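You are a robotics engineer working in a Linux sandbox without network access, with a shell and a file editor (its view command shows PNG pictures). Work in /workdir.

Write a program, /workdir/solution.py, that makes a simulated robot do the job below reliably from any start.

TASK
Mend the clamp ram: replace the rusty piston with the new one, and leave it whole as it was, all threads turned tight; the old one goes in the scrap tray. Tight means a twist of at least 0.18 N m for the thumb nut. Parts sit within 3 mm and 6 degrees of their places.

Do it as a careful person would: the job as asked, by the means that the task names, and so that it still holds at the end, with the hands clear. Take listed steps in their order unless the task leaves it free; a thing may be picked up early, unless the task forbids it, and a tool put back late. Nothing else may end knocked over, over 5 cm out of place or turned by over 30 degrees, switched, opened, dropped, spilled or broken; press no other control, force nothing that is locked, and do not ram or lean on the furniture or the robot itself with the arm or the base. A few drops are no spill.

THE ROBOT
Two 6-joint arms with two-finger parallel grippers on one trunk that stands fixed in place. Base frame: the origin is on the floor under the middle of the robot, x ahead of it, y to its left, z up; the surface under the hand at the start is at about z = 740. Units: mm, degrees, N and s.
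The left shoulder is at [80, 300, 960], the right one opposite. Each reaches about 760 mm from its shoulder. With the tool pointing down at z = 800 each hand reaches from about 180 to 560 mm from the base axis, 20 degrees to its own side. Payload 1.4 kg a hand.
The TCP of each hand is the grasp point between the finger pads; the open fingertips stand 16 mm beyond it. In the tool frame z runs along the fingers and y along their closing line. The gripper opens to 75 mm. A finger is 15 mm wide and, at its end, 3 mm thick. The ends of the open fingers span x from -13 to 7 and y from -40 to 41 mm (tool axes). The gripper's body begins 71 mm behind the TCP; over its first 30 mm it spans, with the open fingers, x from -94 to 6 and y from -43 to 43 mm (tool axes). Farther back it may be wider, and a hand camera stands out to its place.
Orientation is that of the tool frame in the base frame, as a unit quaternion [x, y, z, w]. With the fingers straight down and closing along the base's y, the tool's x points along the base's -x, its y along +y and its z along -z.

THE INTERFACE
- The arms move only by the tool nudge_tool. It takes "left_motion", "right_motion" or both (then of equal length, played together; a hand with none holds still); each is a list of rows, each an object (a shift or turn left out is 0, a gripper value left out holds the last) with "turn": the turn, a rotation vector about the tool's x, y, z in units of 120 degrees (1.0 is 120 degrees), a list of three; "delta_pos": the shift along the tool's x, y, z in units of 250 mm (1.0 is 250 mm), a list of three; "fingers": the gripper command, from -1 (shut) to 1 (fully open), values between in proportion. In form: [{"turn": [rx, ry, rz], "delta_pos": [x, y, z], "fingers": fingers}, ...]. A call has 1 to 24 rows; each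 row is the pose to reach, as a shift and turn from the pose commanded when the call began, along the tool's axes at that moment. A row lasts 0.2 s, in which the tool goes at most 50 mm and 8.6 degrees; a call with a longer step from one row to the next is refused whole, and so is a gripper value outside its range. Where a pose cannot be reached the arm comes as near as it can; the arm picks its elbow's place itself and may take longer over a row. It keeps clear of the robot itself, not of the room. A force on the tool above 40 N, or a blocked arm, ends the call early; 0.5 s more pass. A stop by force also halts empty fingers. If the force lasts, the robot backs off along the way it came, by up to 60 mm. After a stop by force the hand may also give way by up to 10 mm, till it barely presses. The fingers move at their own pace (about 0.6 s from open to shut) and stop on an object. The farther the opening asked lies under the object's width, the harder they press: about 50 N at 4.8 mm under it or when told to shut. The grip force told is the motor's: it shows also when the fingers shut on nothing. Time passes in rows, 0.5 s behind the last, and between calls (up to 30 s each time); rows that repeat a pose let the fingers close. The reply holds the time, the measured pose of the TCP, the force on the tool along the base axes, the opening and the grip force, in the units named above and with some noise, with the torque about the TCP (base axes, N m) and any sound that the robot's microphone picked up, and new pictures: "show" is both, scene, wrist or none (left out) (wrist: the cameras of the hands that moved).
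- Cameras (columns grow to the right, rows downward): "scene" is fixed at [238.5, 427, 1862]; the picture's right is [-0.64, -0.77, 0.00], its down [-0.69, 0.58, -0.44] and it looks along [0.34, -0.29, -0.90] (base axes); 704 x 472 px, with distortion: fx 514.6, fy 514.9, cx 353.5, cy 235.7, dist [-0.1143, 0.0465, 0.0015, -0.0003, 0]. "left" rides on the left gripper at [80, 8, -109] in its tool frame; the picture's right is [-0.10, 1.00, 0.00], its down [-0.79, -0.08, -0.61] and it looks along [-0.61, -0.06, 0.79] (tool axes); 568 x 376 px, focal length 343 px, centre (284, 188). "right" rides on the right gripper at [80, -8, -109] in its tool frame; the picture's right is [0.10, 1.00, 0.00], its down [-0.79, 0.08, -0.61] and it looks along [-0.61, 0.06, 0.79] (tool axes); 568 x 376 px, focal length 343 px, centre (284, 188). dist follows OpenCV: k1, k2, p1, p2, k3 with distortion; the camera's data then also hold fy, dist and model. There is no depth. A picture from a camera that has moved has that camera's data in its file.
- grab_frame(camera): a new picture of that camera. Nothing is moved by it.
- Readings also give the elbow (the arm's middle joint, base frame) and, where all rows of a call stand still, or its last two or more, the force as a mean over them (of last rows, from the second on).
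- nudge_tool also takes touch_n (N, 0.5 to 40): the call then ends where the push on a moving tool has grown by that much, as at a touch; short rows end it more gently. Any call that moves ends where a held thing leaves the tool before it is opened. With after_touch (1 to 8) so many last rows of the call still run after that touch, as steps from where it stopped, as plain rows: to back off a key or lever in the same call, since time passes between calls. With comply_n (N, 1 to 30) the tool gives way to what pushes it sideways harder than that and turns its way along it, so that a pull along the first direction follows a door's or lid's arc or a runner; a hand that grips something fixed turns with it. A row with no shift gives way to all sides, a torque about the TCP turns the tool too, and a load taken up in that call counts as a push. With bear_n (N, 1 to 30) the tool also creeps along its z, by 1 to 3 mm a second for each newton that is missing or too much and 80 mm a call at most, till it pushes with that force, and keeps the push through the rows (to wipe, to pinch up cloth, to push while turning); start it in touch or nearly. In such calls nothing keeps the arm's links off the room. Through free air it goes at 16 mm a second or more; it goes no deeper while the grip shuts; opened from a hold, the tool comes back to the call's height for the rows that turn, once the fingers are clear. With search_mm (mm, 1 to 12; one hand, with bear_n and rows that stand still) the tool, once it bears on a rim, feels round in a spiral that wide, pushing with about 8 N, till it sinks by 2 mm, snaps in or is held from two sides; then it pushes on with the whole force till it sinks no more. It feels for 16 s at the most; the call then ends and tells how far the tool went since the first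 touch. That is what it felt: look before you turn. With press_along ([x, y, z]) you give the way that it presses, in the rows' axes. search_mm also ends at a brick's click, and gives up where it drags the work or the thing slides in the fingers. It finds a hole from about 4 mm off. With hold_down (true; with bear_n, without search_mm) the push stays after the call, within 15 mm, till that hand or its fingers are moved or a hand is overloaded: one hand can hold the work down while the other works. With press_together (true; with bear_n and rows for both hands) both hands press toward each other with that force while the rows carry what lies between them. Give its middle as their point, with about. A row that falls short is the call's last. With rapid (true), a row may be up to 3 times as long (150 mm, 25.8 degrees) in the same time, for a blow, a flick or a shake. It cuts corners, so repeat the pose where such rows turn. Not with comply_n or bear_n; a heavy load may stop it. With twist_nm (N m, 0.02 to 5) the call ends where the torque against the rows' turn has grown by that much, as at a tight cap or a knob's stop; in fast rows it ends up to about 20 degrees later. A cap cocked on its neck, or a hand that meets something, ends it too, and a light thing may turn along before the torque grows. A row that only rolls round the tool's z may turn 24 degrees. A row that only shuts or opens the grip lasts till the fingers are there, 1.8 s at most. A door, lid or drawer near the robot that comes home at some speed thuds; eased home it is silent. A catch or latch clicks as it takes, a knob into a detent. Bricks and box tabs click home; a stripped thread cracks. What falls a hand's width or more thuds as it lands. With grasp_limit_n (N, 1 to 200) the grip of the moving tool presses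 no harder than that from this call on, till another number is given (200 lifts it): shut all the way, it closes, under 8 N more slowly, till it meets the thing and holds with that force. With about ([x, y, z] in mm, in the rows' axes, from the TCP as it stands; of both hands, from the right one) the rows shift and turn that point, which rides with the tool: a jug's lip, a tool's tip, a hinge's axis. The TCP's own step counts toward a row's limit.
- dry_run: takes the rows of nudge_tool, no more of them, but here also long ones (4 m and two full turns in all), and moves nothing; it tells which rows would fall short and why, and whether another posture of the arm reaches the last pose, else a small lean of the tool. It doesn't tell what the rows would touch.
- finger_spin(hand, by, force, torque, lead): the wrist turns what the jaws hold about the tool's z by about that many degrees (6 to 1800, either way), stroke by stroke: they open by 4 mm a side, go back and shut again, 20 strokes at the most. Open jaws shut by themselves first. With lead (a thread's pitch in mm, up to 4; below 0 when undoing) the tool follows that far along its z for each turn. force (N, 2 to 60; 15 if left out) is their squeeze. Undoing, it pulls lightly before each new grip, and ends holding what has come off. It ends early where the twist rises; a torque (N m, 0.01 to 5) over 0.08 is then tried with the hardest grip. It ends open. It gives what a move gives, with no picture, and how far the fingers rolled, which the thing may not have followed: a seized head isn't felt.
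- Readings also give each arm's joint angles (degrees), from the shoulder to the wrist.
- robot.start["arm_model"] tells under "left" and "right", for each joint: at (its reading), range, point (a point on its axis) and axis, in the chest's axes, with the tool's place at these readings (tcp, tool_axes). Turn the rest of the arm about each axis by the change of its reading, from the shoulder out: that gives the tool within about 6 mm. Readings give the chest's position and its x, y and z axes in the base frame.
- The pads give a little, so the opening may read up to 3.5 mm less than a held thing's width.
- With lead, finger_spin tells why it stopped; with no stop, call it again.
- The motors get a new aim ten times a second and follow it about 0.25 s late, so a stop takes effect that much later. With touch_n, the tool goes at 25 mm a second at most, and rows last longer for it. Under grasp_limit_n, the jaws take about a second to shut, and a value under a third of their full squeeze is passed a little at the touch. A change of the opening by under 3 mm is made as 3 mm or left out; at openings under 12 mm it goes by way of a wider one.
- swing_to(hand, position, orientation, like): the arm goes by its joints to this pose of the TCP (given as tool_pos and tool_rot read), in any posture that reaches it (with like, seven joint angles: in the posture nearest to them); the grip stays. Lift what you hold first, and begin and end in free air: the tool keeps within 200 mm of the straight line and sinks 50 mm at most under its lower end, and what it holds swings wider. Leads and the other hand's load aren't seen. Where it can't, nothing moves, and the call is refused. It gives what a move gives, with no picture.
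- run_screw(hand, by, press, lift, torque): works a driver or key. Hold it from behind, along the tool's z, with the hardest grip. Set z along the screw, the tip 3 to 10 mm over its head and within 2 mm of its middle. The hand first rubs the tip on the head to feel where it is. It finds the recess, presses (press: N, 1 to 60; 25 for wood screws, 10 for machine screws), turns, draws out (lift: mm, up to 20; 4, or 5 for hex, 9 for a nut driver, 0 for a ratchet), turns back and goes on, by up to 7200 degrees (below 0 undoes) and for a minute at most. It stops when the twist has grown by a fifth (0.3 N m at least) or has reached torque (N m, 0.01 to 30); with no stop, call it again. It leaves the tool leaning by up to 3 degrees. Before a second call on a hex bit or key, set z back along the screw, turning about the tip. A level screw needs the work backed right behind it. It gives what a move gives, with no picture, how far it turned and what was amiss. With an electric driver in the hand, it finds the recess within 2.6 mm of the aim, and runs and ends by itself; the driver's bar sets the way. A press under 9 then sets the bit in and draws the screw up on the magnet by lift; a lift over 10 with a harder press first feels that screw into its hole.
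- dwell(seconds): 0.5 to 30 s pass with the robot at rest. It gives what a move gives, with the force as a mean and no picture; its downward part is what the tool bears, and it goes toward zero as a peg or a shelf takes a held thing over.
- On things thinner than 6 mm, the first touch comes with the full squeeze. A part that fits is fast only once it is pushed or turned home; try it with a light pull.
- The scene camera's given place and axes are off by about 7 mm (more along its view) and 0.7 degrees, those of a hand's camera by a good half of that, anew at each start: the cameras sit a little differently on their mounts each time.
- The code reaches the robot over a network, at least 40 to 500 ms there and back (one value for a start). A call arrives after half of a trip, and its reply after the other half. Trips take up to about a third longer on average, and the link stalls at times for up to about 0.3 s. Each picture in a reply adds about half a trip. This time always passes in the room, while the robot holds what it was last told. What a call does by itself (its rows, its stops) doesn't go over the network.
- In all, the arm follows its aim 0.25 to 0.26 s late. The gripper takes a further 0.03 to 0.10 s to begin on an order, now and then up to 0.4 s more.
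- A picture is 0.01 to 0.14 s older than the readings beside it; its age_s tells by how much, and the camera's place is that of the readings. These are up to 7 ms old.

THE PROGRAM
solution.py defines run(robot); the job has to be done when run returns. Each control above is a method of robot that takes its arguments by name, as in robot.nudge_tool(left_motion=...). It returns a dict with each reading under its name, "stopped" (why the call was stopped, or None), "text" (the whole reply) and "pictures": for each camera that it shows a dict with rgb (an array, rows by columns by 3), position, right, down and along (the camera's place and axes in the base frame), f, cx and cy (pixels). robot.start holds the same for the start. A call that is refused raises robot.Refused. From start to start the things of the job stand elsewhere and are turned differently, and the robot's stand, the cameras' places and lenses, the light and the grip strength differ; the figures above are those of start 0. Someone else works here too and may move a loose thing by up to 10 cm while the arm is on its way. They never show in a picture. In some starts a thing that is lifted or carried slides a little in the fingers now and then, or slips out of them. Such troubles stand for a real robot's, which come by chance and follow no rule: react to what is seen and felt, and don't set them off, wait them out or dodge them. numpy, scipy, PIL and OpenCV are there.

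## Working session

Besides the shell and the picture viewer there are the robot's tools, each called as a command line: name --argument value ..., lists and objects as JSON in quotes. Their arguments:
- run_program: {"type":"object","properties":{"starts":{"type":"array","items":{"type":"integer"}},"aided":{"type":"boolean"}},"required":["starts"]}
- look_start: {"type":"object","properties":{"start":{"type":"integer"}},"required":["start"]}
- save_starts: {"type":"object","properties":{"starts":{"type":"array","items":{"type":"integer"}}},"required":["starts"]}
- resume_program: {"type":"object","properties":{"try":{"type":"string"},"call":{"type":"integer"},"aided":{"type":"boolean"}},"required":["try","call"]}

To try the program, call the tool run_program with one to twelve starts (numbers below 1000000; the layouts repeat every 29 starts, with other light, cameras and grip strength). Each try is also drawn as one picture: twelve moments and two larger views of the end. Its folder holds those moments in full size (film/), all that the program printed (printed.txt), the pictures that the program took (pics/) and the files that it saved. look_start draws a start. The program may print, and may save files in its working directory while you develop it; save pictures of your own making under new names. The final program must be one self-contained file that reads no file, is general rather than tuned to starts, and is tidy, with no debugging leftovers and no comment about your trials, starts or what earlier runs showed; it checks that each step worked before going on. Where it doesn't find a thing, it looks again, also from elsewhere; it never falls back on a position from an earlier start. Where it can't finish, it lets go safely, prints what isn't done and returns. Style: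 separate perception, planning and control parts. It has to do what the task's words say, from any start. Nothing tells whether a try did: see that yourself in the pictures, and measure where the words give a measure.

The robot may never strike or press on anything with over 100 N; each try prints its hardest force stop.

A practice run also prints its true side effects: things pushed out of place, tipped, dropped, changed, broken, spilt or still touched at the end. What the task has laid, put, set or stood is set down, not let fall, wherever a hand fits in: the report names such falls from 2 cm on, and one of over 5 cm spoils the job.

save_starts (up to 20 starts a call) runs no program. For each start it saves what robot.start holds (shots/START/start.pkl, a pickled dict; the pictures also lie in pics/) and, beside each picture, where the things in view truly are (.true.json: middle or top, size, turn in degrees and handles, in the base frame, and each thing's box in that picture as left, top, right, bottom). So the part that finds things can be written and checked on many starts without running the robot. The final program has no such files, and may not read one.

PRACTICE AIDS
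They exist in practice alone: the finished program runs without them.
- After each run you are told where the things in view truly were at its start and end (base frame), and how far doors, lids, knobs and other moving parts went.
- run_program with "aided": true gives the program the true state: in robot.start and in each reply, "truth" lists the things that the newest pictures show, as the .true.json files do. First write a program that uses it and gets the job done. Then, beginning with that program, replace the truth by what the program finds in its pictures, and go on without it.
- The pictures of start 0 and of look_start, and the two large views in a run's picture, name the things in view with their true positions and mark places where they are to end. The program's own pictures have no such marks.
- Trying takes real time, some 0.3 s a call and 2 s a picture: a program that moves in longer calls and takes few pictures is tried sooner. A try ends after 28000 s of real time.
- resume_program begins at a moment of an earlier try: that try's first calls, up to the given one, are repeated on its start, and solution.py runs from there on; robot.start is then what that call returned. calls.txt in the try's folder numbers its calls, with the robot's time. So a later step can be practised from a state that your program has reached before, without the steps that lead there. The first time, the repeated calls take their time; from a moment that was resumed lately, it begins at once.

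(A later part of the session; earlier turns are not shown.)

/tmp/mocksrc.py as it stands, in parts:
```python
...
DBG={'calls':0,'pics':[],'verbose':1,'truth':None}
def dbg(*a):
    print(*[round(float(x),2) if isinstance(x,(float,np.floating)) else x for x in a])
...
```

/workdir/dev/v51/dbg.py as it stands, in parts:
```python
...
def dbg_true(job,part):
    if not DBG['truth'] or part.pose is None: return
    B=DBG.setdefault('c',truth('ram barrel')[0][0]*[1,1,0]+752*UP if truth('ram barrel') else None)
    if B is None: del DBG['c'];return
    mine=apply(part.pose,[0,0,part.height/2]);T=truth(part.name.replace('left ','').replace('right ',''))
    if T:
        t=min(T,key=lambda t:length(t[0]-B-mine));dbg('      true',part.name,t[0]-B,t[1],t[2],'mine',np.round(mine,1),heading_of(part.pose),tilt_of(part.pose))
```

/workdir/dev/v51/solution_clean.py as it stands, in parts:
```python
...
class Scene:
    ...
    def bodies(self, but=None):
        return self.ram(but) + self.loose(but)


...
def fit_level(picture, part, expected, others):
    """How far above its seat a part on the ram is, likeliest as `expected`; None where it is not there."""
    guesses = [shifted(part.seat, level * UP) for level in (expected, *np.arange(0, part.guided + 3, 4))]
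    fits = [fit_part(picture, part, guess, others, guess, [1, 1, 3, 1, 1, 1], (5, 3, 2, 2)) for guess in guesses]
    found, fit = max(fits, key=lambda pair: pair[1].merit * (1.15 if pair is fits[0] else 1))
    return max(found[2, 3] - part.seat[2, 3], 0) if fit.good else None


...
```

```bash
cd /workdir; sed -n 1500,2030p solution.py
```

```text
        if own:
            found, fit = fit_held(picture, part, tool, arm.hold, arm.doubt, others)
            found, arm.doubt = (found, fit.covariance) if fit.share > 0.45 else (None, arm.doubt)
        elif picture.sighted and part.guided > 30:
            found = fit_watched(picture, part, arm.load, others + finger_bodies(tool, arm.opening))
            arm.doubt = arm.doubt + np.diag(np.square([1.5, 1.5, 1.5, 0, 0, 0.5]))
        if found is not None:
            arm.hold = inverse(tool) @ found
        part.pose = arm.load

    def view(self, arm, target, distance, swing=0):
        self.travel(arm, viewpoint(arm.model, target, distance, swing, self.scene.bodies(but=arm.part)))
        return self.look(arm)

    def level_on_ram(self, part):
        """How far above its seat a part shows, from one side after another; None where it is not on the ram."""
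        for hand, swing in (("left", 0), ("right", 0), ("left", 50)):
            picture = self.view(self.use(hand), np.r_[part.seat[:2, 3], 115], 300, swing)
            level = self.level_of(picture, part) if picture.sighted else None
            if level is not None:
                return level
        return None

    def overview(self, ahead, aside):
        """Pictures of the bench by the scene camera, and by each hand of a place so far ahead and to its own side."""
        self.make_room()
        pictures = [Picture(self.robot.grab_frame(camera="scene")["pictures"]["scene"])]
        for hand, side in (("left", 1), ("right", -1)):
            arm = self.use(hand)
            target = apply(arm.model.base, [ahead, side * aside, BOARD_LEVEL])
            self.travel(arm, viewpoint(arm.model, target, 480, 0, []))
            pictures.append(arm.picture())
        return pictures

    def find_ram(self):
        for ahead, aside in ((450, 130), (530, 260), (370, 260)):
            pictures = self.overview(ahead, aside)
            for place in likely_places(pictures, self.scene.ram())[:3]:
                for arm in self.arms.values():
                    arm.model = Calibration(arm.kinematics, inverse(place))
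                try:
                    for hand in ("right", "left"):
                        self.calibrate(self.use(hand))
                except Setback:
                    self.make_room()
                    continue
                for tray in likely_places(pictures, [([TRAY_SHAPE], np.eye(4))])[:1]:
                    self.scene.tray.last_seen = inverse(place) @ tray
                return
        raise Setback("the ram was not found")

    def calibrate(self, arm):
        for swing, distance in ((0, 340), (30, 300), (-60, 300), (70, 320), (-30, 400), (0, 420)):
            if arm.model.sightings < 4:
                self.view(arm, 80 * UP, distance, swing)
        if arm.model.sightings < 2:
            raise Setback(f"the {arm.hand} camera does not see the ram")

    def check_ram(self, arm):
        if not any(self.view(arm, 80 * UP, 340, swing).sighted for swing in (0, 35)):
            self.find_ram()
            raise Setback("the ram had moved")

    def survey(self, place, distance, swing=0):
        """A picture of a place on the board, taken by the nearer hand."""
        return self.view(self.use("left" if place[1] > -80 else "right"), np.r_[place[:2], 0], distance, swing)

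    def rust_in_tray(self):
        """Look at the tray anew, and tell whether the rusty piston shows in it from two sides."""
        tray, floor = self.scene.tray, np.mgrid[-45:46:5, -75:76:5, 15:16].reshape(3, -1).T
        for swing in (0, 70):
            self.locate(tray)
            picture = self.survey(tray.pose[:3, 3], 380, swing)
            if not self.spot(picture, tray):
                raise Setback("the scrap tray is not where it was")
            share = colour_share(picture, apply(tray.pose, floor), self.scene.ram(), ("rust",)) or 0
            if share < 0.04:
                return False
        return True

    def spot(self, picture, part):
        """Correct the pose of a loose part if it is seen about where it should be; else it counts as lost."""
        others = self.scene.bodies(but=part)
        found, fit = fit_nearby(picture, part, part.pose, others)
        overturned = fit_overturned(picture, part, found, others)
        if overturned is not None:
            part.pose = overturned
            raise Setback(f"the {part.name} stands the other way up")
        if not fit.good:
            part.lose()
            return False
        part.pose = found
        return True

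    def locate(self, part):
        """Look for a part whose place is not known: on the ram, where it was last, then all over the board."""
        if part.pose is not None:
            return
        views = [(place, 400) for place in ((60, 250), (120, 60), (60, 380), (60, -150), (-20, 100), (60, -330))]
        if part.last_seen is not None:
            views = [(part.last_seen[:3, 3], 360, swing) for swing in (0, 50)] + views
            if part.guided and length((part.last_seen - part.seat)[:2, 3]) < 30:
                level = self.level_on_ram(part)
                if level is not None:
                    return part.sit(level)
        for view in views:
            glimpse = self.seek(part, *view)
            for swing in (-25, 35) * (glimpse is not None):
                found = self.seek(part, glimpse[:3, 3], 340, swing)
                if found is not None:
                    return part.find(found)
        raise Setback(f"the {part.name} was not found")

    def seek(self, part, *view):
        """The pose of a part as one view shows it; None where it does not, or where no hand can take that view."""
        try:
            return search(self.survey(*view), part, self.scene.bodies())
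        except Setback as setback:
            print("Setback:", setback)
            return None

    def level_of(self, picture, part, expected=0.0):
        level = fit_level(picture, part, expected, self.scene.bodies(but=part))
        return level


class Fitter(Rig):
    """Takes parts, puts them down, fits them to the ram and turns its nuts."""

    # ---- taking and putting ----

    def reach_down(self, arm, goal):
        """Lower the open hand from straight above to `goal`."""
        arm.settle(pose(goal[:3, :3], np.r_[goal[:2, 3], arm.tool[2, 3]]), PINCH, (2.5, 8, 2, 3), 3)
        arm.go(goal, pace=8, free=False)
        if arm.lag[2] > 8:
            arm.rise(-6, free=False)
            if arm.lag[2] > 14:
                raise Setback("the fingers met something")
        arm.accept()

    def pick(self, part, goal=None, rise=0.0):
        """Take a part, if it can be such that it can be put at `goal` from `rise` above; returns the arm."""
        def sighted(picture):
            if not part.seated and not self.spot(picture, part):
                raise Setback(f"the {part.name} is not where it was")
            return pose(nearest_axes(part.pose, axes, part.is_round), part.pose[:3, 3]) @ inverse(hold)

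        if self.holder(part):
            return self.withdraw(self.use(self.holder(part).hand))
        part.pose = shifted(part.pose, max(-clearance(apply(part.pose, part.outline), []), 0) * UP)
        plan = plan_grasp(self.models, self.scene, part, goal, rise)
        if not plan:
            if not part.seated:
                part.lose()
            raise Setback(f"no hand can get at the {part.name}")
        arm, hold, tool, opening = self.use(plan[0]), *plan[1:]
        axes, above = (tool @ hold)[:3, :3], (part.top - apply(tool, PINCH)[2] + 25) * UP
        if part.seated:
            self.hover(arm, shifted(tool, above), opening)
        else:
            view = apply(part.pose, part.height / 3 * UP), 260 + part.height / 2
            tool = sighted(self.view(arm, *view, clear_swing(arm.model, *view, self.scene.bodies(but=part))))
            self.travel(arm, shifted(tool, above), opening)
            tool = sighted(self.look(arm))
        self.reach_down(arm, tool)
        tool = sighted(self.look(arm))
        arm.settle(tool, PINCH, (1.5, 2, 1.2, 1.5), 4)
        arm.hold = inverse(arm.tool) @ tool @ hold
        arm.hold[1, 3] = hold[1, 3]
        arm.doubt = np.diag(np.square([2, 0.5, 2, 0.7, 1.5, 1]))
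        arm.grip(0, part.squeeze)
        self.jolt()
        arm.check_grip(part)
        guided, was = (part.guided - part.level) * part.seated, (part.pose, part.seated)
        arm.part, part.seated = part, False
        if not self.lift(arm, guided):
            arm.part, (part.pose, part.seated) = None, was
            raise Setback(f"the {part.name} does not come off")
        self.look(arm)
        return arm

    def fetch(self, part, goal, rise):
        """Take a part, first standing it up if it has fallen; returns the arm and the tool pose to put it at `goal`."""
        for _ in range(6):
            self.locate(part)
            if part.upright:
                arm = self.pick(part, goal, rise)
                stance = best_stance(arm.model, part, arm.hold, goal, rise - 5, self.scene.bodies(but=part))
                if stance:
                    return arm, stance[1]
            self.park(part, goal[:2, 3])
        raise Setback(f"the {part.name} cannot be brought to its place")

    def lift(self, arm, guided):
        """Draw the held part up in stages, off what guides it. Returns whether it came; if not, it is put back."""
        place, sag = arm.load, arm.part.sag
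        stuck = -8 - sag if guided else -np.inf
        for height in np.linspace(14, max(guided + 10, 14), int(guided / 25 + 1.9)):
            arm.steer(place, height + sag, 6)
            for radius in (1, 2):
                if arm.lag[2] < stuck:
                    arm.wiggle(radius, radius / 2)
            if arm.lag[2] < stuck:
                arm.steer(place, 0, 6)
                return False
        arm.accept()
        return True

    def withdraw(self, arm):
        """Draw the held part off the ram if it is on it; where it will not come, leave it there. Returns the arm."""
        part = arm.part
        if part.is_over_seat(arm.load) and arm.level < part.guided + 5:
            arm.relax()
            if not self.lift(arm, max(part.guided - arm.level, 0)):
                self.release(arm)
                part.lose()
                raise Setback(f"the {part.name} is stuck")
        return arm

    def lower(self, arm, place, depth):
        """Press the held part toward `depth` under `place`; returns how far above `place` it comes to rest."""
        arm.go(shifted(arm.tool_for(place), -depth * UP), pace=4, free=False)
        return arm.load[2, 3] - place[2, 3]

    def release(self, arm):
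        arm.relax()
        part, arm.part = arm.part, None
        part.pose = pose(turn([0, 0, heading_of(arm.load)]), arm.load[:3, 3])
        arm.grip(room_for(part))
        arm.rise(part.top - apply(arm.tool, PINCH)[2] + 35)

    def leave(self, arm):
        """Lower the held part till it rests on whatever is under it, and let go."""
        for _ in range(40):
            if arm.lag[2] < 7:
                arm.rise(-8, free=False)
        self.release(arm)

    def is_free(self, arm, place):
        """Hold the part over a place, and tell whether the board there looks bare."""
        self.travel(arm, shifted(place @ inverse(arm.hold), 30 * UP))
        points = place[:3, 3] + drum(min(arm.part.radius + 8, 40), 0, 0, "none").edges(UP, 5)[0]
        share = colour_share(self.look(arm), points, self.scene.ram() + [arm.part.body], VIVID)
        return (share or 0) < 0.15

    def set_down(self, arm, place):
        part = arm.part
        arm.settle(shifted(arm.tool_for(place), 18 * UP), arm.hold[:3, 3], (3, 4, 1.2, 3), 4)
        for depth in (10, 18, 26):
            rest = self.lower(arm, place, depth)
            if rest > 9:
                self.scene.bad_spots.append(place[:3, 3])
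                raise Setback(f"the {part.name} met something")
            if rest + depth > 6:
                break
        self.release(arm)

    def park(self, part, toward=(0, 0)):
        """Put a part on a free spot of the board, on its way toward a place."""
        arm = self.pick(part)
        for place in itertools.islice(parking_places(arm.model, self.scene, part, arm.hold, toward), 0, 20, 2):
            if self.is_free(arm, place):
                self.set_down(arm, place)
                if tilt_of(place) > 5:
                    part.lose()
                else:
                    self.spot(self.look(arm), part)
                return self.locate(part)
        raise Setback(f"there is no room for the {part.name}")

    def scrap(self, part):
        """Stand the rusty piston in the scrap tray."""
        if self.holder(part):
            self.park(part)
        if not self.rust_in_tray() or part.pose is not None:
            arm, tool = self.fetch(part, shifted(self.scene.tray.pose, TRAY_FLOOR * UP), 65)
            place = tool @ arm.hold
            self.travel(arm, shifted(tool, 55 * UP))
            self.look(arm)
            self.set_down(arm, place)
            part.lose()
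            if not self.rust_in_tray():
                raise Setback(f"the {part.name} is not seen in the tray")
        part.pose = shifted(self.scene.tray.pose, TRAY_FLOOR * UP)

    # ---- fitting ----

    def align(self, arm, eyes, place):
        """Hold the part still at a place."""
        for height, slack in ((3, (2, 3, 1, 1)), (0, (0.8, 2, 0.7, 0.6))):
            for eye in eyes:
                self.look(eye)
            arm.settle(arm.tool_for(shifted(place, height * UP)), arm.hold[:3, 3], slack)

    def work_in(self, arm, level, depth, wanted):
        """Press the held part to `depth` under `level`, and wiggle it till it has come under `wanted`."""
        place = arm.tool_for(shifted(arm.part.seat, level * UP)) @ arm.hold
        self.lower(arm, place, depth)
        for radius in (1.3, 2.3, 3.3):
            if arm.level >= wanted:
                arm.steer(place, -depth, 4)
                arm.wiggle(radius, 0 if arm.part.is_round else 0.7 * radius)
        return arm.level < wanted

    def descend(self, arm, level):
        """Let the held part down what guides it in stages; returns whether it came to about that level."""
        return all(self.work_in(arm, stage, 0, stage + 9) for stage in np.arange(level, arm.level - 15, 22)[::-1])

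    def enter(self, arm, eyes, rim):
        """Work the held part past a rim at that level; returns whether it went.

        Where it catches, it is aimed anew: against the way it drifted in sinking, and then round about.
        """
        drift = np.zeros(3)
        for size, bearing in ((0, 0), (0, 0), (1.7, 180), (1.7, 60), (1.7, 300), (2.6, 120), (2.6, 240), (2.6, 0)):
            place = shifted(arm.part.seat, turn([0, 0, bearing]) @ [size, 0, rim] - drift)
            self.align(arm, eyes, shifted(place, 6 * UP))
            if self.lower(arm, place, 11) < -4.5:
                return True
            drift = 0.7 * difference(arm.load, place)[:3] * [1, 1, 0]
            if self.work_in(arm, rim, 7, rim - 4.5):
                return True
            arm.relax()
        return False

    def insert(self, arm, eyes, rest):
        """Take the held part from over the ram down to the level `rest`; returns whether it is seen to be there."""
        part, studs = arm.part, STUD_TOP - BARREL_TOP
        if not self.enter(arm, eyes, part.guided):
            return False
        if part is self.scene.head and not (self.descend(arm, studs + 9) and self.enter(arm, eyes, studs)):
            return False
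        for depth in (10, 20, 35) * self.descend(arm, rest + 12):
            self.work_in(arm, rest, depth, rest + part.play - 0.5)
            arm.relax()
            for eye in eyes:
                self.look(eye)
            if tilt_of(arm.load) > 7:
                return False
            if arm.level < rest + part.play:
                return part.is_over_seat(arm.load)
        return False

    def fit(self, part):
        """Put a part on the ram; a nut is left lying on its thread."""
        rest = THREAD_LENGTH if part in self.scene.nuts else 0
        self.locate(part)
        if part.seated and part.level < rest + part.play:
            return
        arm, tool = self.fetch(part, part.seat, part.guided + 20)
        self.hover(arm, shifted(tool, (part.guided + 20) * UP))
        if arm.barely_holds:
            self.park(part)
            raise Setback(f"the {part.name} has slid in the fingers")
        eyes = [arm] + (self.watchers(arm) if part.guided > 30 else [])
        if not self.insert(arm, eyes, rest):
            self.park(part)
            raise Setback(f"the {part.name} did not go in")
        self.release(arm)
        self.jolt()
        part.sit(rest)
        level = self.level_on_ram(part) if part is self.scene.pad else self.level_of(self.look(eyes[-1]), part, rest)
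        if level is None or level > rest + part.play:
            part.lose()
            raise Setback(f"the {part.name} is not seen in its place")

    # ---- turning the nuts ----

    def reach_nut(self, nut, way):
        """Put open fingers round a nut; returns the arm and the tool poses of a stroke (`way` 1 undoes it)."""
        plan = best_strokes(self.models, self.scene, nut)
        if not plan:
            raise Setback(f"no hand can turn the {nut.name}")
        arm, tools = self.use(plan[0]), plan[1][::way]
        middle, level = len(tools) // 2, nut.level
        self.hover(arm, shifted(tools[middle], (level + 30) * UP), nut.width + 14)
        self.reach_down(arm, shifted(tools[middle], level * UP))
        self.look(arm)
        arm.settle(shifted(tools[middle], level * UP), PINCH, (1.5, 2, 1.2, 3), 4)
        arm.sweep(tools[middle::-1], level, nut.width + 11)
        return arm, tools

    def stroke(self, arm, nut, tools, way):
        """Grip the nut, turn it through the tool poses, let go and turn back."""
        rise = way * PITCH * (len(tools) - 1) / 36
        level = np.clip(nut.level + rise / 2, 0, THREAD_LENGTH) - (way < 0)
        arm.sweep(tools, level, 0)
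        arm.check_grip(nut)
        arm.idle_twists.append(-way * arm.torque[2])
        nut.sit(nut.level + rise)
        arm.sweep(tools[::-1], level, nut.width + 11)

    def unscrew(self, nut):
        arm, tools = self.reach_nut(nut, 1)
        nut.sit(min(nut.level, THREAD_LENGTH - 0.8))
        while nut.level < THREAD_LENGTH + 0.4:
            self.stroke(arm, nut, tools, 1)
        nut.sit(THREAD_LENGTH)
        self.jolt()

    def run_down(self, nut):
        """Turn a nut down till it just meets the head; one nut drawn tight alone would tip the head."""
        arm, tools = self.reach_nut(nut, -1)
        for _ in range(22):
            steps = int((nut.level - 0.2) / PITCH * 36)
            if steps < 7:
                return
            self.stroke(arm, nut, tools[:steps + 1], -1)
            if 0.5 < nut.level < 3:
                level = self.level_of(self.look(arm), nut, nut.level)
                if level is not None:
                    nut.sit(level)
        self.unscrew(nut)
        self.park(nut)
        raise Setback(f"the {nut.name} does not go down its thread")

    def tighten(self, nut):
        """Turn a nut in small steps till the wrist feels it tight; returns how far the hand turned."""
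        arm, tools = self.reach_nut(nut, -1)
        twists, total = [], 0
        for _ in range(8):
            arm.grip(0)
            arm.check_grip(nut)
            start, angle = inverse(nut.seat) @ arm.tool, 0
            while angle < 10 * len(tools) - 25 and not is_tight(twists):
                angle += 12 if not twists or max(twists[-3:]) < 0.15 else 6
                arm.go(nut.seat @ pose(turn([0, 0, -angle])) @ start, free=False)
                twists.append(arm.torque[2] - np.median(arm.idle_twists))
            total += angle
            arm.relax()
            self.jolt()
            if is_tight(twists):
                arm.grip(nut.width + 11)
                nut.sit()
                return total
            arm.sweep(tools[angle // 10::-1], -0.5, nut.width + 11)
        raise Setback(f"the {nut.name} does not get tight")


def is_tight(twists):
    """Whether these twists (N m, beyond the wrist's own friction) show a nut that is amply tight."""
    twists = np.array(twists)
    return (twists > 0.5).any() or (twists > 0.38).sum() >= 2 or (twists > 0.29).sum() >= 10


class Job(Fitter):
    """The steps of the repair, each tried again after a setback."""

    upset = False

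    def steps(self):
        scene = self.scene
        steps = [("find the ram", self.find_ram)]
        steps += [(f"find the {part.name}", functools.partial(self.locate, part)) for part in (scene.tray, scene.new)]
        steps += [(f"take off the {part.name}", functools.partial(self.take_off, part))
                  for part in (scene.pad, *scene.nuts, scene.head)]
        steps += [("put the rusty piston in the scrap tray", functools.partial(self.scrap, scene.old))]
        steps += [(f"fit the {part.name}", functools.partial(self.fit, part)) for part in (scene.new, scene.head)]
        steps += [(f"screw on the {nut.name}", functools.partial(self.screw_on, nut)) for nut in scene.nuts]
        return steps + [("tighten the thumb nuts", self.tighten_nuts),
                        ("fit the rubber pad", functools.partial(self.fit, scene.pad)),
                        ("check the ram", self.inspect)]

    def take_off(self, part):
        self.locate(part)
        if part.seated and part in self.scene.nuts:
            self.unscrew(part)
        if self.holder(part) or length(part.pose[:2, 3]) < 100:
            self.park(part)

    def screw_on(self, nut):
        self.fit(nut)
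        if nut.level > 1:
            self.run_down(nut)

    def tighten_nuts(self):
        """Tighten the nuts by turns, till one is found still tight."""
        for count, nut in enumerate(self.scene.nuts[::-1] * 3):
            self.screw_on(nut)
            if self.tighten(nut) < 60 and count >= 2:
                return

    def inspect(self):
        for part in (self.scene.head, *self.scene.nuts):
            level = self.level_on_ram(part)
            if level is None or level > part.play:
                raise Setback(f"the {part.name} is not seen in its place")

    def recover(self):
        """Take the push off the arms, and let go of what is not carried."""
        for hand in self.in_the_way:
            arm = self.arms[hand]
            arm.restart()
            if not arm.part and arm.squeeze > 5:
                arm.grip(arm.opening + 14)
        self.upset = False

    def attempt(self, step, tries=10):
        """Do a step, and again after each setback; returns whether it got done."""
        for _ in range(tries):
            try:
                if self.upset:
                    self.recover()
                step()
                return True
            except (Setback, self.robot.Refused, ValueError, cv2.error) as setback:
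                print("Setback:", setback)
                self.upset = True
        return False

    def put_away(self):
        """Set down what is still held, if need be right under the hand, and take the hands clear."""
        for arm in self.arms.values():
            self.attempt(lambda: arm.part and self.park(arm.part), 2)
            self.attempt(lambda: arm.part and self.leave(arm), 2)
        self.attempt(self.make_room, 3)

    def do(self):
        steps = self.steps()
        while steps and self.attempt(steps[0][1]):
            steps.pop(0)
        self.put_away()
        print("Not done: " + "; ".join(name for name, _ in steps) if steps else "The ram is mended.")


def run(robot):
    Job(robot).do()
```

```bash
cd /workdir/dev; grep -n -A4 "def level_of" f_job.py e_arm.py
```

```text
f_job.py:241:    def level_of(self, picture, part, expected=0.0):
f_job.py-242-        level = fit_level(picture, part, expected, self.scene.bodies(but=part))
f_job.py-243-        dbg('   LEVEL', part.name, level)  # DBG
f_job.py-244-        dbg_true(self, part)  # DBG
f_job.py-245-        return level
```

```bash
cd /workdir/dev; python3 - <<'E'
s=open('f_job.py').read()
a="""        level = fit_level(picture, part, expected, self.scene.bodies(but=part))
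        dbg('   LEVEL', part.name, level)  # DBG
        dbg_true(self, part)  # DBG
        return level
"""
b="""        return fit_level(picture, part, expected, self.scene.bodies(but=part))
"""
assert s.count(a)==1
open('f_job.py','w').write(s.replace(a,b))
E
cp f_job.py v51/; python3 mkfinal.py; cp ../solution.py v51/solution_clean.py; grep -n "open(\|import\|truth" ../solution.py
```

```text
2026 lines; long: []
used once: ['BORDER_REPLICATE', 'INTER_AREA', 'INTER_LINEAR', 'INTER_NEAREST', 'MORPH_ELLIPSE']
6:import copy
7:import functools
8:import itertools
10:import cv2
11:import numpy as np
12:from scipy.spatial.distance import cdist
13:from scipy.spatial.transform import Rotation
```

run_program --starts '[233,234,235,236,237,238,239,240,241,242,243,244]'

```text
start 233: the program ran to its end; ended at 1194 s after 603 calls; force stops 0; side effects: none; picture: runs/051_start233/film.png
truly, at the start (base frame, mm): new piston middle [331.0, 247.0, 816.0], turned -20.0 degrees; ram head middle [335.0, 110.0, 852.0], turned -90.0 degrees; rubber pad middle [335.0, 110.0, 908.0], turned -90.0 degrees; thumb nut middle [335.0, 155.0, 871.0], turned -90.0 degrees; thumb nut middle [335.0, 65.0, 871.0], turned -90.0 degrees; ram scrap top [385.0, -190.0, 756.0], turned -90.0 degrees; scrap tray middle [385.0, -190.0, 767.0], turned -90.0 degrees; ram barrel middle [335.0, 110.0, 815.0], turned -90.0 degrees; ram kit board middle [405.0, 110.0, 752.0], turned -90.0 degrees; ram leaflet middle [695.0, 352.0, 873.0], turned -85.0 degrees
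truly, at the end (base frame, mm): new piston middle [335.0, 110.0, 846.0], turned -50.0 degrees; ram head middle [336.0, 110.0, 852.0], turned -91.0 degrees; rubber pad middle [335.0, 110.0, 908.0], turned -135.0 degrees; thumb nut middle [335.0, 155.0, 872.0], turned -58.0 degrees; thumb nut middle [335.0, 65.0, 871.0], turned -179.0 degrees; rusty piston middle [381.0, -189.0, 820.0], turned -135.0 degrees; ram scrap top [385.0, -190.0, 756.0], turned -90.0 degrees; scrap tray middle [385.0, -190.0, 767.0], turned -90.0 degrees; ram barrel middle [335.0, 110.0, 815.0], turned -90.0 degrees; ram kit board middle [405.0, 110.0, 752.0], turned -90.0 degrees; ram leaflet middle [695.0, 352.0, 873.0], turned -85.0 degrees
Setback: the right thumb nut slipped out of the fingers
The ram is mended.

start 234: the program ran to its end; ended at 1260 s after 529 calls; force stops 0; side effects: none; picture: runs/051_start234/film.png
truly, at the start (base frame, mm): new piston middle [381.0, 267.0, 816.0], turned 61.0 degrees; ram head middle [385.0, 110.0, 852.0], turned -90.0 degrees; rubber pad middle [385.0, 110.0, 908.0], turned -90.0 degrees; thumb nut middle [385.0, 155.0, 871.0], turned -90.0 degrees; thumb nut middle [385.0, 65.0, 871.0], turned -90.0 degrees; ram scrap top [435.0, -190.0, 756.0], turned -90.0 degrees; scrap tray middle [435.0, -190.0, 767.0], turned -90.0 degrees; ram barrel middle [385.0, 110.0, 815.0], turned -90.0 degrees; ram kit board middle [455.0, 110.0, 752.0], turned -90.0 degrees; ram leaflet middle [738.0, 479.0, 873.0], turned -85.0 degrees
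truly, at the end (base frame, mm): new piston middle [385.0, 109.0, 846.0], turned 28.0 degrees; ram head middle [385.0, 110.0, 853.0], turned -91.0 degrees; rubber pad middle [385.0, 109.0, 908.0], turned -105.0 degrees; thumb nut middle [385.0, 155.0, 872.0], turned 69.0 degrees; thumb nut middle [385.0, 65.0, 871.0], turned -70.0 degrees; rusty piston middle [436.0, -188.0, 820.0], turned -135.0 degrees; ram scrap top [435.0, -190.0, 756.0], turned -90.0 degrees; scrap tray middle [435.0, -190.0, 767.0], turned -90.0 degrees; ram barrel middle [385.0, 110.0, 815.0], turned -90.0 degrees; ram kit board middle [455.0, 110.0, 752.0], turned -90.0 degrees
The ram is mended.

start 235: the program ran to its end; ended at 1279 s after 540 calls; force stops 0; side effects: none; picture: runs/051_start235/film.png
truly, at the start (base frame, mm): new piston middle [464.0, 341.0, 816.0], turned 48.0 degrees; ram head middle [435.0, 110.0, 852.0], turned -90.0 degrees; rubber pad middle [435.0, 110.0, 908.0], turned -90.0 degrees; thumb nut middle [435.0, 155.0, 871.0], turned -90.0 degrees; thumb nut middle [435.0, 65.0, 871.0], turned -90.0 degrees; rusty piston middle [435.0, 110.0, 846.0], turned -90.0 degrees; ram scrap top [485.0, -190.0, 756.0], turned -90.0 degrees; scrap tray middle [485.0, -190.0, 767.0], turned -90.0 degrees; ram barrel middle [435.0, 110.0, 815.0], turned -90.0 degrees; ram kit board middle [505.0, 110.0, 752.0], turned -90.0 degrees; ram leaflet middle [793.0, 430.0, 873.0], turned -88.0 degrees
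truly, at the end (base frame, mm): new piston middle [436.0, 110.0, 846.0], turned 18.0 degrees; ram head middle [436.0, 111.0, 853.0], turned -91.0 degrees; rubber pad middle [436.0, 110.0, 908.0], turned -104.0 degrees; thumb nut middle [436.0, 155.0, 872.0], turned -48.0 degrees; thumb nut middle [435.0, 65.0, 871.0], turned -27.0 degrees; rusty piston middle [490.0, -187.0, 820.0], turned -121.0 degrees; ram scrap top [485.0, -190.0, 756.0], turned -90.0 degrees; scrap tray middle [485.0, -190.0, 767.0], turned -90.0 degrees; ram barrel middle [435.0, 110.0, 815.0], turned -90.0 degrees; ram kit board middle [505.0, 110.0, 752.0], turned -90.0 degrees
The ram is mended.

start 236: the program ran to its end; ended at 1185 s after 597 calls; force stops 0; side effects: none; picture: runs/051_start236/film.png
truly, at the start (base frame, mm): new piston middle [446.0, 345.0, 816.0], turned -125.0 degrees; ram head middle [435.0, 110.0, 852.0], turned -90.0 degrees; rubber pad middle [435.0, 110.0, 908.0], turned -90.0 degrees; thumb nut middle [435.0, 155.0, 871.0], turned -90.0 degrees; thumb nut middle [435.0, 65.0, 871.0], turned -90.0 degrees; rusty piston middle [435.0, 110.0, 846.0], turned -90.0 degrees; ram scrap top [485.0, -190.0, 756.0], turned -90.0 degrees; scrap tray middle [485.0, -190.0, 767.0], turned -90.0 degrees; ram barrel middle [435.0, 110.0, 815.0], turned -90.0 degrees; ram kit board middle [505.0, 110.0, 752.0], turned -90.0 degrees; ram leaflet middle [797.0, 449.0, 873.0], turned -88.0 degrees
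truly, at the end (base frame, mm): new piston middle [435.0, 109.0, 846.0], turned -175.0 degrees; ram head middle [435.0, 110.0, 853.0], turned -91.0 degrees; rubber pad middle [435.0, 109.0, 908.0], turned 0.0 degrees; thumb nut middle [435.0, 155.0, 872.0], turned -70.0 degrees; thumb nut middle [435.0, 65.0, 871.0], turned 13.0 degrees; rusty piston middle [489.0, -187.0, 820.0], turned -120.0 degrees; ram scrap top [485.0, -190.0, 756.0], turned -90.0 degrees; scrap tray middle [485.0, -190.0, 767.0], turned -90.0 degrees; ram barrel middle [435.0, 110.0, 815.0], turned -90.0 degrees; ram kit board middle [505.0, 110.0, 752.0], turned -90.0 degrees
The ram is mended.

start 237: the program ran to its end; ended at 1022 s after 518 calls; force stops 0; side effects: none; picture: runs/051_start237/film.png
truly, at the start (base frame, mm): new piston middle [456.0, 311.0, 816.0], turned -132.0 degrees; ram head middle [335.0, 110.0, 852.0], turned -90.0 degrees; rubber pad middle [335.0, 110.0, 908.0], turned -90.0 degrees; thumb nut middle [335.0, 155.0, 871.0], turned -90.0 degrees; thumb nut middle [335.0, 65.0, 871.0], turned -90.0 degrees; ram scrap top [385.0, -190.0, 756.0], turned -90.0 degrees; scrap tray middle [385.0, -190.0, 767.0], turned -90.0 degrees; ram barrel middle [335.0, 110.0, 815.0], turned -90.0 degrees; ram kit board middle [405.0, 110.0, 752.0], turned -90.0 degrees; ram leaflet middle [707.0, 456.0, 873.0], turned -90.0 degrees
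truly, at the end (base frame, mm): new piston middle [335.0, 110.0, 846.0], turned -163.0 degrees; ram head middle [335.0, 110.0, 853.0], turned -90.0 degrees; rubber pad middle [335.0, 110.0, 908.0], turned -78.0 degrees; thumb nut middle [335.0, 155.0, 872.0], turned -54.0 degrees; thumb nut middle [335.0, 65.0, 871.0], turned 68.0 degrees; rusty piston middle [380.0, -191.0, 820.0], turned -136.0 degrees; ram scrap top [385.0, -190.0, 756.0], turned -90.0 degrees; scrap tray middle [385.0, -190.0, 767.0], turned -90.0 degrees; ram barrel middle [335.0, 110.0, 815.0], turned -90.0 degrees; ram kit board middle [405.0, 110.0, 752.0], turned -90.0 degrees; ram leaflet middle [707.0, 456.0, 873.0], turned -90.0 degrees
The ram is mended.

start 238: the program ran to its end; ended at 1144 s after 624 calls; force stops 0; side effects: none; picture: runs/051_start238/film.png
truly, at the start (base frame, mm): new piston middle [531.0, 249.0, 816.0], turned -172.0 degrees; ram head middle [485.0, 110.0, 852.0], turned -90.0 degrees; rubber pad middle [485.0, 110.0, 908.0], turned -90.0 degrees; thumb nut middle [485.0, 155.0, 871.0], turned -90.0 degrees; thumb nut middle [485.0, 65.0, 871.0], turned -90.0 degrees; rusty piston middle [485.0, 110.0, 846.0], turned -90.0 degrees; ram scrap top [535.0, -190.0, 756.0], turned -90.0 degrees; scrap tray middle [535.0, -190.0, 767.0], turned -90.0 degrees; ram barrel middle [485.0, 110.0, 815.0], turned -90.0 degrees; ram kit board middle [555.0, 110.0, 752.0], turned -90.0 degrees
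truly, at the end (base frame, mm): new piston middle [486.0, 110.0, 846.0], turned 158.0 degrees; ram head middle [486.0, 110.0, 853.0], turned -91.0 degrees; rubber pad middle [486.0, 110.0, 908.0], turned -59.0 degrees; thumb nut middle [485.0, 155.0, 872.0], turned 91.0 degrees; thumb nut middle [485.0, 65.0, 871.0], turned -43.0 degrees; rusty piston middle [539.0, -187.0, 820.0], turned -119.0 degrees; ram scrap top [535.0, -190.0, 756.0], turned -90.0 degrees; ram barrel middle [485.0, 110.0, 815.0], turned -90.0 degrees; scrap tray middle [535.0, -190.0, 767.0], turned -90.0 degrees; ram kit board middle [555.0, 110.0, 752.0], turned -90.0 degrees
Setback: the new piston is not seen in its place
The ram is mended.

start 239: the program ran to its end; ended at 1155 s after 521 calls; force stops 0; side effects: none; picture: runs/051_start239/film.png
truly, at the start (base frame, mm): new piston middle [445.0, 220.0, 816.0], turned 91.0 degrees; ram head middle [435.0, 10.0, 852.0], turned -90.0 degrees; rubber pad middle [435.0, 10.0, 908.0], turned -90.0 degrees; thumb nut middle [435.0, 55.0, 871.0], turned -90.0 degrees; thumb nut middle [435.0, -35.0, 871.0], turned -90.0 degrees; rusty piston middle [435.0, 10.0, 846.0], turned -90.0 degrees; ram scrap top [485.0, -290.0, 756.0], turned -90.0 degrees; scrap tray middle [485.0, -290.0, 767.0], turned -90.0 degrees; ram barrel middle [435.0, 10.0, 815.0], turned -90.0 degrees; ram kit board middle [505.0, 10.0, 752.0], turned -90.0 degrees; ram leaflet middle [800.0, 362.0, 873.0], turned -95.0 degrees
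truly, at the end (base frame, mm): new piston middle [436.0, 10.0, 846.0], turned 67.0 degrees; ram head middle [435.0, 10.0, 853.0], turned -90.0 degrees; rubber pad middle [436.0, 10.0, 908.0], turned -90.0 degrees; thumb nut middle [435.0, 55.0, 871.0], turned -17.0 degrees; thumb nut middle [435.0, -35.0, 872.0], turned -174.0 degrees; rusty piston middle [482.0, -289.0, 820.0], turned -118.0 degrees; ram scrap top [485.0, -290.0, 756.0], turned -90.0 degrees; scrap tray middle [485.0, -290.0, 767.0], turned -90.0 degrees
The ram is mended.

start 240: the program ran to its end; ended at 1231 s after 563 calls; force stops 0; side effects: none; picture: runs/051_start240/film.png
truly, at the start (base frame, mm): new piston middle [529.0, 94.0, 816.0], turned 23.0 degrees; ram head middle [435.0, 160.0, 852.0], turned -90.0 degrees; rubber pad middle [435.0, 160.0, 908.0], turned -90.0 degrees; thumb nut middle [435.0, 205.0, 871.0], turned -90.0 degrees; thumb nut middle [435.0, 115.0, 871.0], turned -90.0 degrees; rusty piston middle [435.0, 160.0, 846.0], turned -90.0 degrees; ram scrap top [485.0, -140.0, 756.0], turned -90.0 degrees; ram barrel middle [435.0, 160.0, 815.0], turned -90.0 degrees; scrap tray middle [485.0, -140.0, 767.0], turned -90.0 degrees; ram kit board middle [505.0, 160.0, 752.0], turned -90.0 degrees; ram leaflet middle [802.0, 487.0, 873.0], turned -94.0 degrees
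truly, at the end (base frame, mm): new piston middle [435.0, 160.0, 846.0], turned 37.0 degrees; ram head middle [435.0, 160.0, 852.0], turned -90.0 degrees; rubber pad middle [435.0, 160.0, 908.0], turned -14.0 degrees; thumb nut middle [435.0, 205.0, 871.0], turned 56.0 degrees; thumb nut middle [435.0, 115.0, 871.0], turned 3.0 degrees; rusty piston middle [488.0, -146.0, 820.0], turned -120.0 degrees; ram scrap top [485.0, -140.0, 756.0], turned -90.0 degrees; ram barrel middle [435.0, 160.0, 815.0], turned -90.0 degrees; scrap tray middle [485.0, -140.0, 767.0], turned -90.0 degrees; ram kit board middle [505.0, 160.0, 752.0], turned -90.0 degrees
The ram is mended.

start 241: the program ran to its end; ended at 1158 s after 590 calls; force stops 0; side effects: none; picture: runs/051_start241/film.png
truly, at the start (base frame, mm): new piston middle [634.0, 366.0, 816.0], turned -108.0 degrees; ram head middle [485.0, 160.0, 852.0], turned -90.0 degrees; rubber pad middle [485.0, 160.0, 908.0], turned -90.0 degrees; thumb nut middle [485.0, 205.0, 871.0], turned -90.0 degrees; thumb nut middle [485.0, 115.0, 871.0], turned -90.0 degrees; rusty piston middle [485.0, 160.0, 846.0], turned -90.0 degrees; ram scrap top [535.0, -140.0, 756.0], turned -90.0 degrees; ram barrel middle [485.0, 160.0, 815.0], turned -90.0 degrees; scrap tray middle [535.0, -140.0, 767.0], turned -90.0 degrees; ram kit board middle [555.0, 160.0, 752.0], turned -90.0 degrees
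truly, at the end (base frame, mm): new piston middle [486.0, 160.0, 846.0], turned -127.0 degrees; ram head middle [486.0, 160.0, 853.0], turned -90.0 degrees; rubber pad middle [485.0, 160.0, 908.0], turned -89.0 degrees; thumb nut middle [485.0, 205.0, 872.0], turned -161.0 degrees; thumb nut middle [485.0, 115.0, 871.0], turned 82.0 degrees; rusty piston middle [556.0, -130.0, 820.0], turned -120.0 degrees; ram scrap top [535.0, -140.0, 756.0], turned -90.0 degrees; ram barrel middle [485.0, 160.0, 815.0], turned -90.0 degrees; scrap tray middle [535.0, -140.0, 767.0], turned -90.0 degrees; ram kit board middle [555.0, 160.0, 752.0], turned -90.0 degrees
Setback: the ram head has slid in the fingers
Setback: the ram head is not where it was
The ram is mended.

start 242: the program ran to its end; ended at 1029 s after 512 calls; force stops 0; side effects: none; picture: runs/051_start242/film.png
truly, at the start (base frame, mm): new piston middle [567.0, 155.0, 816.0], turned 2.0 degrees; ram head middle [435.0, 110.0, 852.0], turned -90.0 degrees; rubber pad middle [435.0, 110.0, 908.0], turned -90.0 degrees; thumb nut middle [435.0, 155.0, 871.0], turned -90.0 degrees; thumb nut middle [435.0, 65.0, 871.0], turned -90.0 degrees; rusty piston middle [435.0, 110.0, 846.0], turned -90.0 degrees; ram scrap top [485.0, -190.0, 756.0], turned -90.0 degrees; scrap tray middle [485.0, -190.0, 767.0], turned -90.0 degrees; ram barrel middle [435.0, 110.0, 815.0], turned -90.0 degrees; ram kit board middle [505.0, 110.0, 752.0], turned -90.0 degrees; ram leaflet middle [795.0, 369.0, 873.0], turned -96.0 degrees
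truly, at the end (base frame, mm): new piston middle [436.0, 109.0, 846.0], turned 0.0 degrees; ram head middle [435.0, 109.0, 852.0], turned -90.0 degrees; rubber pad middle [435.0, 109.0, 908.0], turned -90.0 degrees; thumb nut middle [435.0, 155.0, 872.0], turned -167.0 degrees; thumb nut middle [435.0, 65.0, 871.0], turned 21.0 degrees; rusty piston middle [489.0, -187.0, 820.0], turned -120.0 degrees; ram scrap top [485.0, -190.0, 756.0], turned -90.0 degrees; scrap tray middle [485.0, -190.0, 767.0], turned -90.0 degrees; ram barrel middle [435.0, 110.0, 815.0], turned -90.0 degrees; ram kit board middle [505.0, 110.0, 752.0], turned -90.0 degrees
The ram is mended.

start 243: the program ran to its end; ended at 1290 s after 561 calls; force stops 0; side effects: none; picture: runs/051_start243/film.png
truly, at the start (base frame, mm): new piston middle [329.0, 282.0, 816.0], turned -12.0 degrees; ram head middle [385.0, 160.0, 852.0], turned -90.0 degrees; rubber pad middle [385.0, 160.0, 908.0], turned -90.0 degrees; thumb nut middle [385.0, 205.0, 871.0], turned -90.0 degrees; thumb nut middle [385.0, 115.0, 871.0], turned -90.0 degrees; rusty piston middle [385.0, 160.0, 846.0], turned -90.0 degrees; ram scrap top [435.0, -140.0, 756.0], turned -90.0 degrees; ram barrel middle [385.0, 160.0, 815.0], turned -90.0 degrees; ram kit board middle [455.0, 160.0, 752.0], turned -90.0 degrees; scrap tray middle [435.0, -140.0, 767.0], turned -90.0 degrees; ram leaflet middle [749.0, 458.0, 873.0], turned -95.0 degrees
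truly, at the end (base frame, mm): new piston middle [386.0, 160.0, 846.0], turned -43.0 degrees; ram head middle [386.0, 160.0, 853.0], turned -91.0 degrees; rubber pad middle [386.0, 160.0, 908.0], turned -120.0 degrees; thumb nut middle [385.0, 205.0, 872.0], turned -138.0 degrees; thumb nut middle [385.0, 115.0, 871.0], turned -1.0 degrees; rusty piston middle [433.0, -139.0, 820.0], turned -105.0 degrees; ram scrap top [435.0, -140.0, 756.0], turned -90.0 degrees; ram barrel middle [385.0, 160.0, 815.0], turned -90.0 degrees; ram kit board middle [455.0, 160.0, 752.0], turned -90.0 degrees; scrap tray middle [435.0, -140.0, 767.0], turned -90.0 degrees
The ram is mended.

start 244: the program ran to its end; ended at 1298 s after 517 calls; force stops 0; side effects: none; picture: runs/051_start244/film.png
truly, at the start (base frame, mm): new piston middle [537.0, 231.0, 816.0], turned 134.0 degrees; ram head middle [385.0, 110.0, 852.0], turned -90.0 degrees; rubber pad middle [385.0, 110.0, 908.0], turned -90.0 degrees; thumb nut middle [385.0, 155.0, 871.0], turned -90.0 degrees; thumb nut middle [385.0, 65.0, 871.0], turned -90.0 degrees; ram scrap top [435.0, -190.0, 756.0], turned -90.0 degrees; scrap tray middle [435.0, -190.0, 767.0], turned -90.0 degrees; ram barrel middle [385.0, 110.0, 815.0], turned -90.0 degrees; ram kit board middle [455.0, 110.0, 752.0], turned -90.0 degrees; ram leaflet middle [746.0, 418.0, 873.0], turned -93.0 degrees
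truly, at the end (base frame, mm): new piston middle [385.0, 109.0, 846.0], turned 119.0 degrees; ram head middle [385.0, 110.0, 852.0], turned -90.0 degrees; rubber pad middle [385.0, 109.0, 908.0], turned -90.0 degrees; thumb nut middle [386.0, 155.0, 872.0], turned -140.0 degrees; thumb nut middle [385.0, 65.0, 871.0], turned -39.0 degrees; rusty piston middle [439.0, -189.0, 820.0], turned -120.0 degrees; ram scrap top [435.0, -190.0, 756.0], turned -90.0 degrees; scrap tray middle [435.0, -190.0, 767.0], turned -90.0 degrees; ram barrel middle [385.0, 110.0, 815.0], turned -90.0 degrees; ram kit board middle [455.0, 110.0, 752.0], turned -90.0 degrees
The ram is mended.
```

View /workdir/runs/051_start241/film.png

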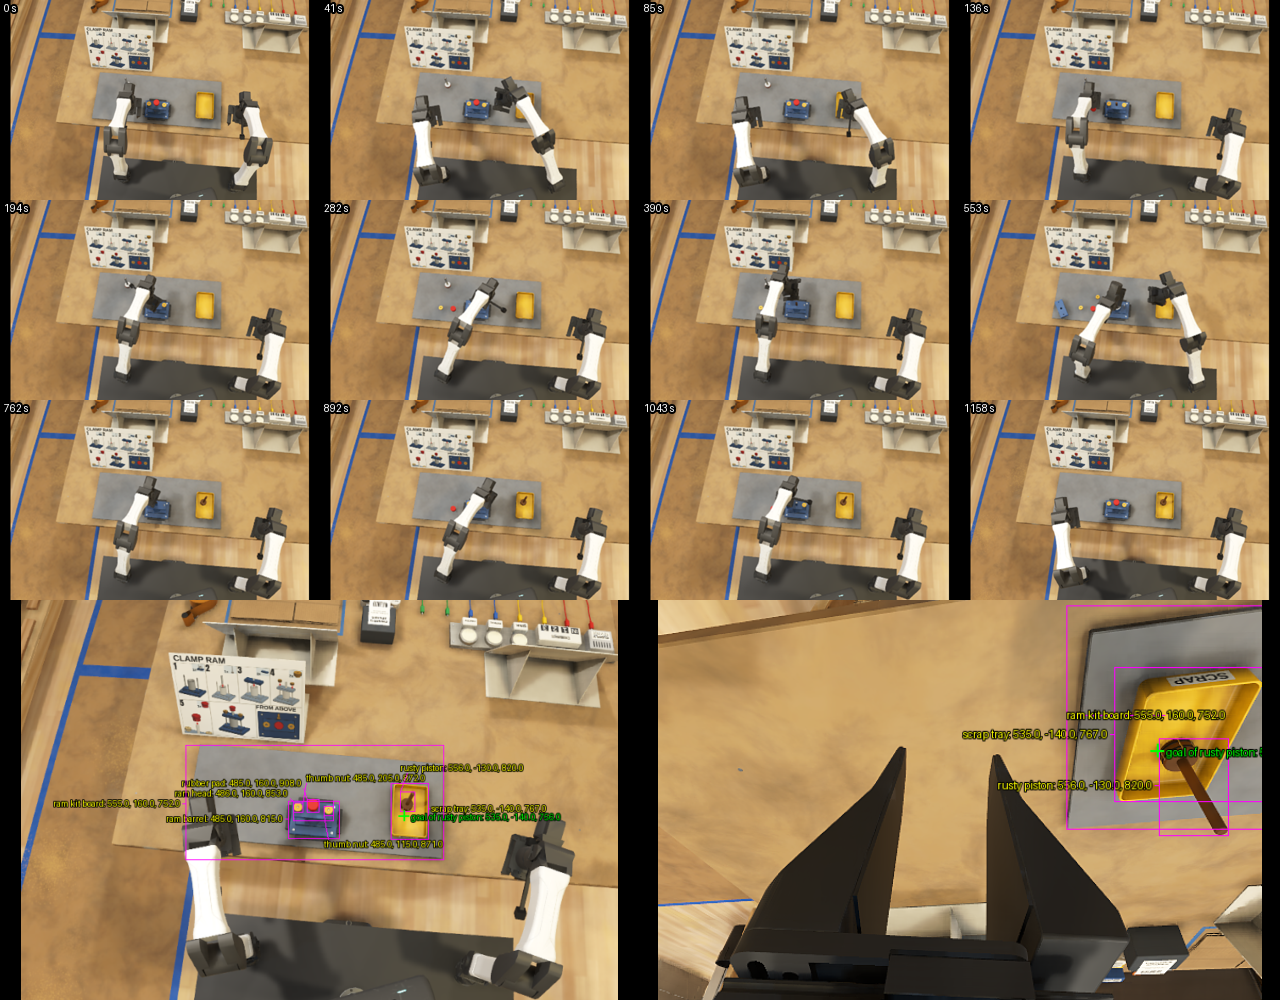

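```bash
cd /workdir; ls runs/051_start241 | head -20; head -c 1500 runs/051_start241/calls.txt
```

```text
calls.txt
film
film.png
pics
printed.txt
solution.py
1 0.8 s swing_to
2 1.6 s swing_to
3 4.9 s nudge_tool
4 8.1 s nudge_tool
5 8.2 s grab_frame
6 11.7 s nudge_tool
7 11.8 s grab_frame
8 15.3 s nudge_tool
9 18.7 s nudge_tool
10 18.8 s grab_frame
11 24.5 s nudge_tool
12 24.6 s grab_frame
13 29.2 s nudge_tool
14 29.3 s grab_frame
15 34.9 s nudge_tool
16 35.0 s grab_frame
17 40.8 s nudge_tool
18 40.9 s grab_frame
19 46.8 s nudge_tool
20 47.6 s nudge_tool
21 50.9 s nudge_tool
22 51.0 s grab_frame
23 55.1 s nudge_tool
24 55.1 s grab_frame
25 61.4 s nudge_tool
26 61.5 s grab_frame
27 67.7 s nudge_tool
28 69.7 s nudge_tool
29 69.8 s grab_frame
30 75.4 s nudge_tool
31 78.8 s nudge_tool
32 78.9 s grab_frame
33 85.4 s nudge_tool
34 85.5 s grab_frame
35 91.9 s nudge_tool
36 94.6 s nudge_tool
37 94.7 s grab_frame
38 99.2 s nudge_tool
39 99.3 s grab_frame
40 104.3 s nudge_tool
41 104.4 s grab_frame
42 110.3 s nudge_tool
43 110.4 s grab_frame
44 111.7 s nudge_tool
45 113.5 s nudge_tool
46 113.6 s grab_frame
47 115.0 s nudge_tool
48 115.8 s nudge_tool
49 119.0 s nudge_tool
50 120.6 s nudge_tool
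51 122.0 s nudge_tool
52 122.1 s grab_frame
53 127.7 s nudge_tool
54 127.8 s grab_frame
55 129.5 s nudge_tool
56 131.9 s nudge_tool
57 133.0 s nudge_tool
58 134.2 s nudge_tool
59 136.2 s nudge_tool
60 136.3 s grab_frame
61 141.6 s nudge_tool
62 141.6 s grab_frame
63 144.3 s nudge_tool
64 144.4 s grab_frame
65 147.3 s nudge_tool
66 150.7 s nudge_tool
67 153.9 s nudge_tool
68 157.4 s nudge_tool
69 160.6 s nudge_tool
70 164.0 s nudge_tool
71 167.2 s nudge_
```

```bash
cd /workdir; ls runs/051_start241/pics | head -8; ls runs/051_start241/pics | wc -l; python3 - <<'E'
import glob,cv2,numpy as np
ims=[]
for s in range(233,245):
    fs=sorted(f for f in glob.glob(f'runs/051_start{s}/pics/*.png')+glob.glob(f'runs/051_start{s}/pics/*.jpg') if 'scene' not in f)
    im=cv2.imread(fs[-1]); 
    im=cv2.rotate(im,cv2.ROTATE_180)[20:300,130:450]
    im=cv2.resize(im,(320,280)); cv2.putText(im,str(s),(5,20),0,0.7,(255,255,255),2); ims.append(im)
cv2.imwrite('/tmp/end.png',np.vstack([np.hstack(ims[i:i+4]) for i in (0,4,8)]))
E
```

```text
000_left.json
000_left.png
000_right.json
000_right.png
000_scene.json
000_scene.png
006_scene.json
006_scene.png
292
```

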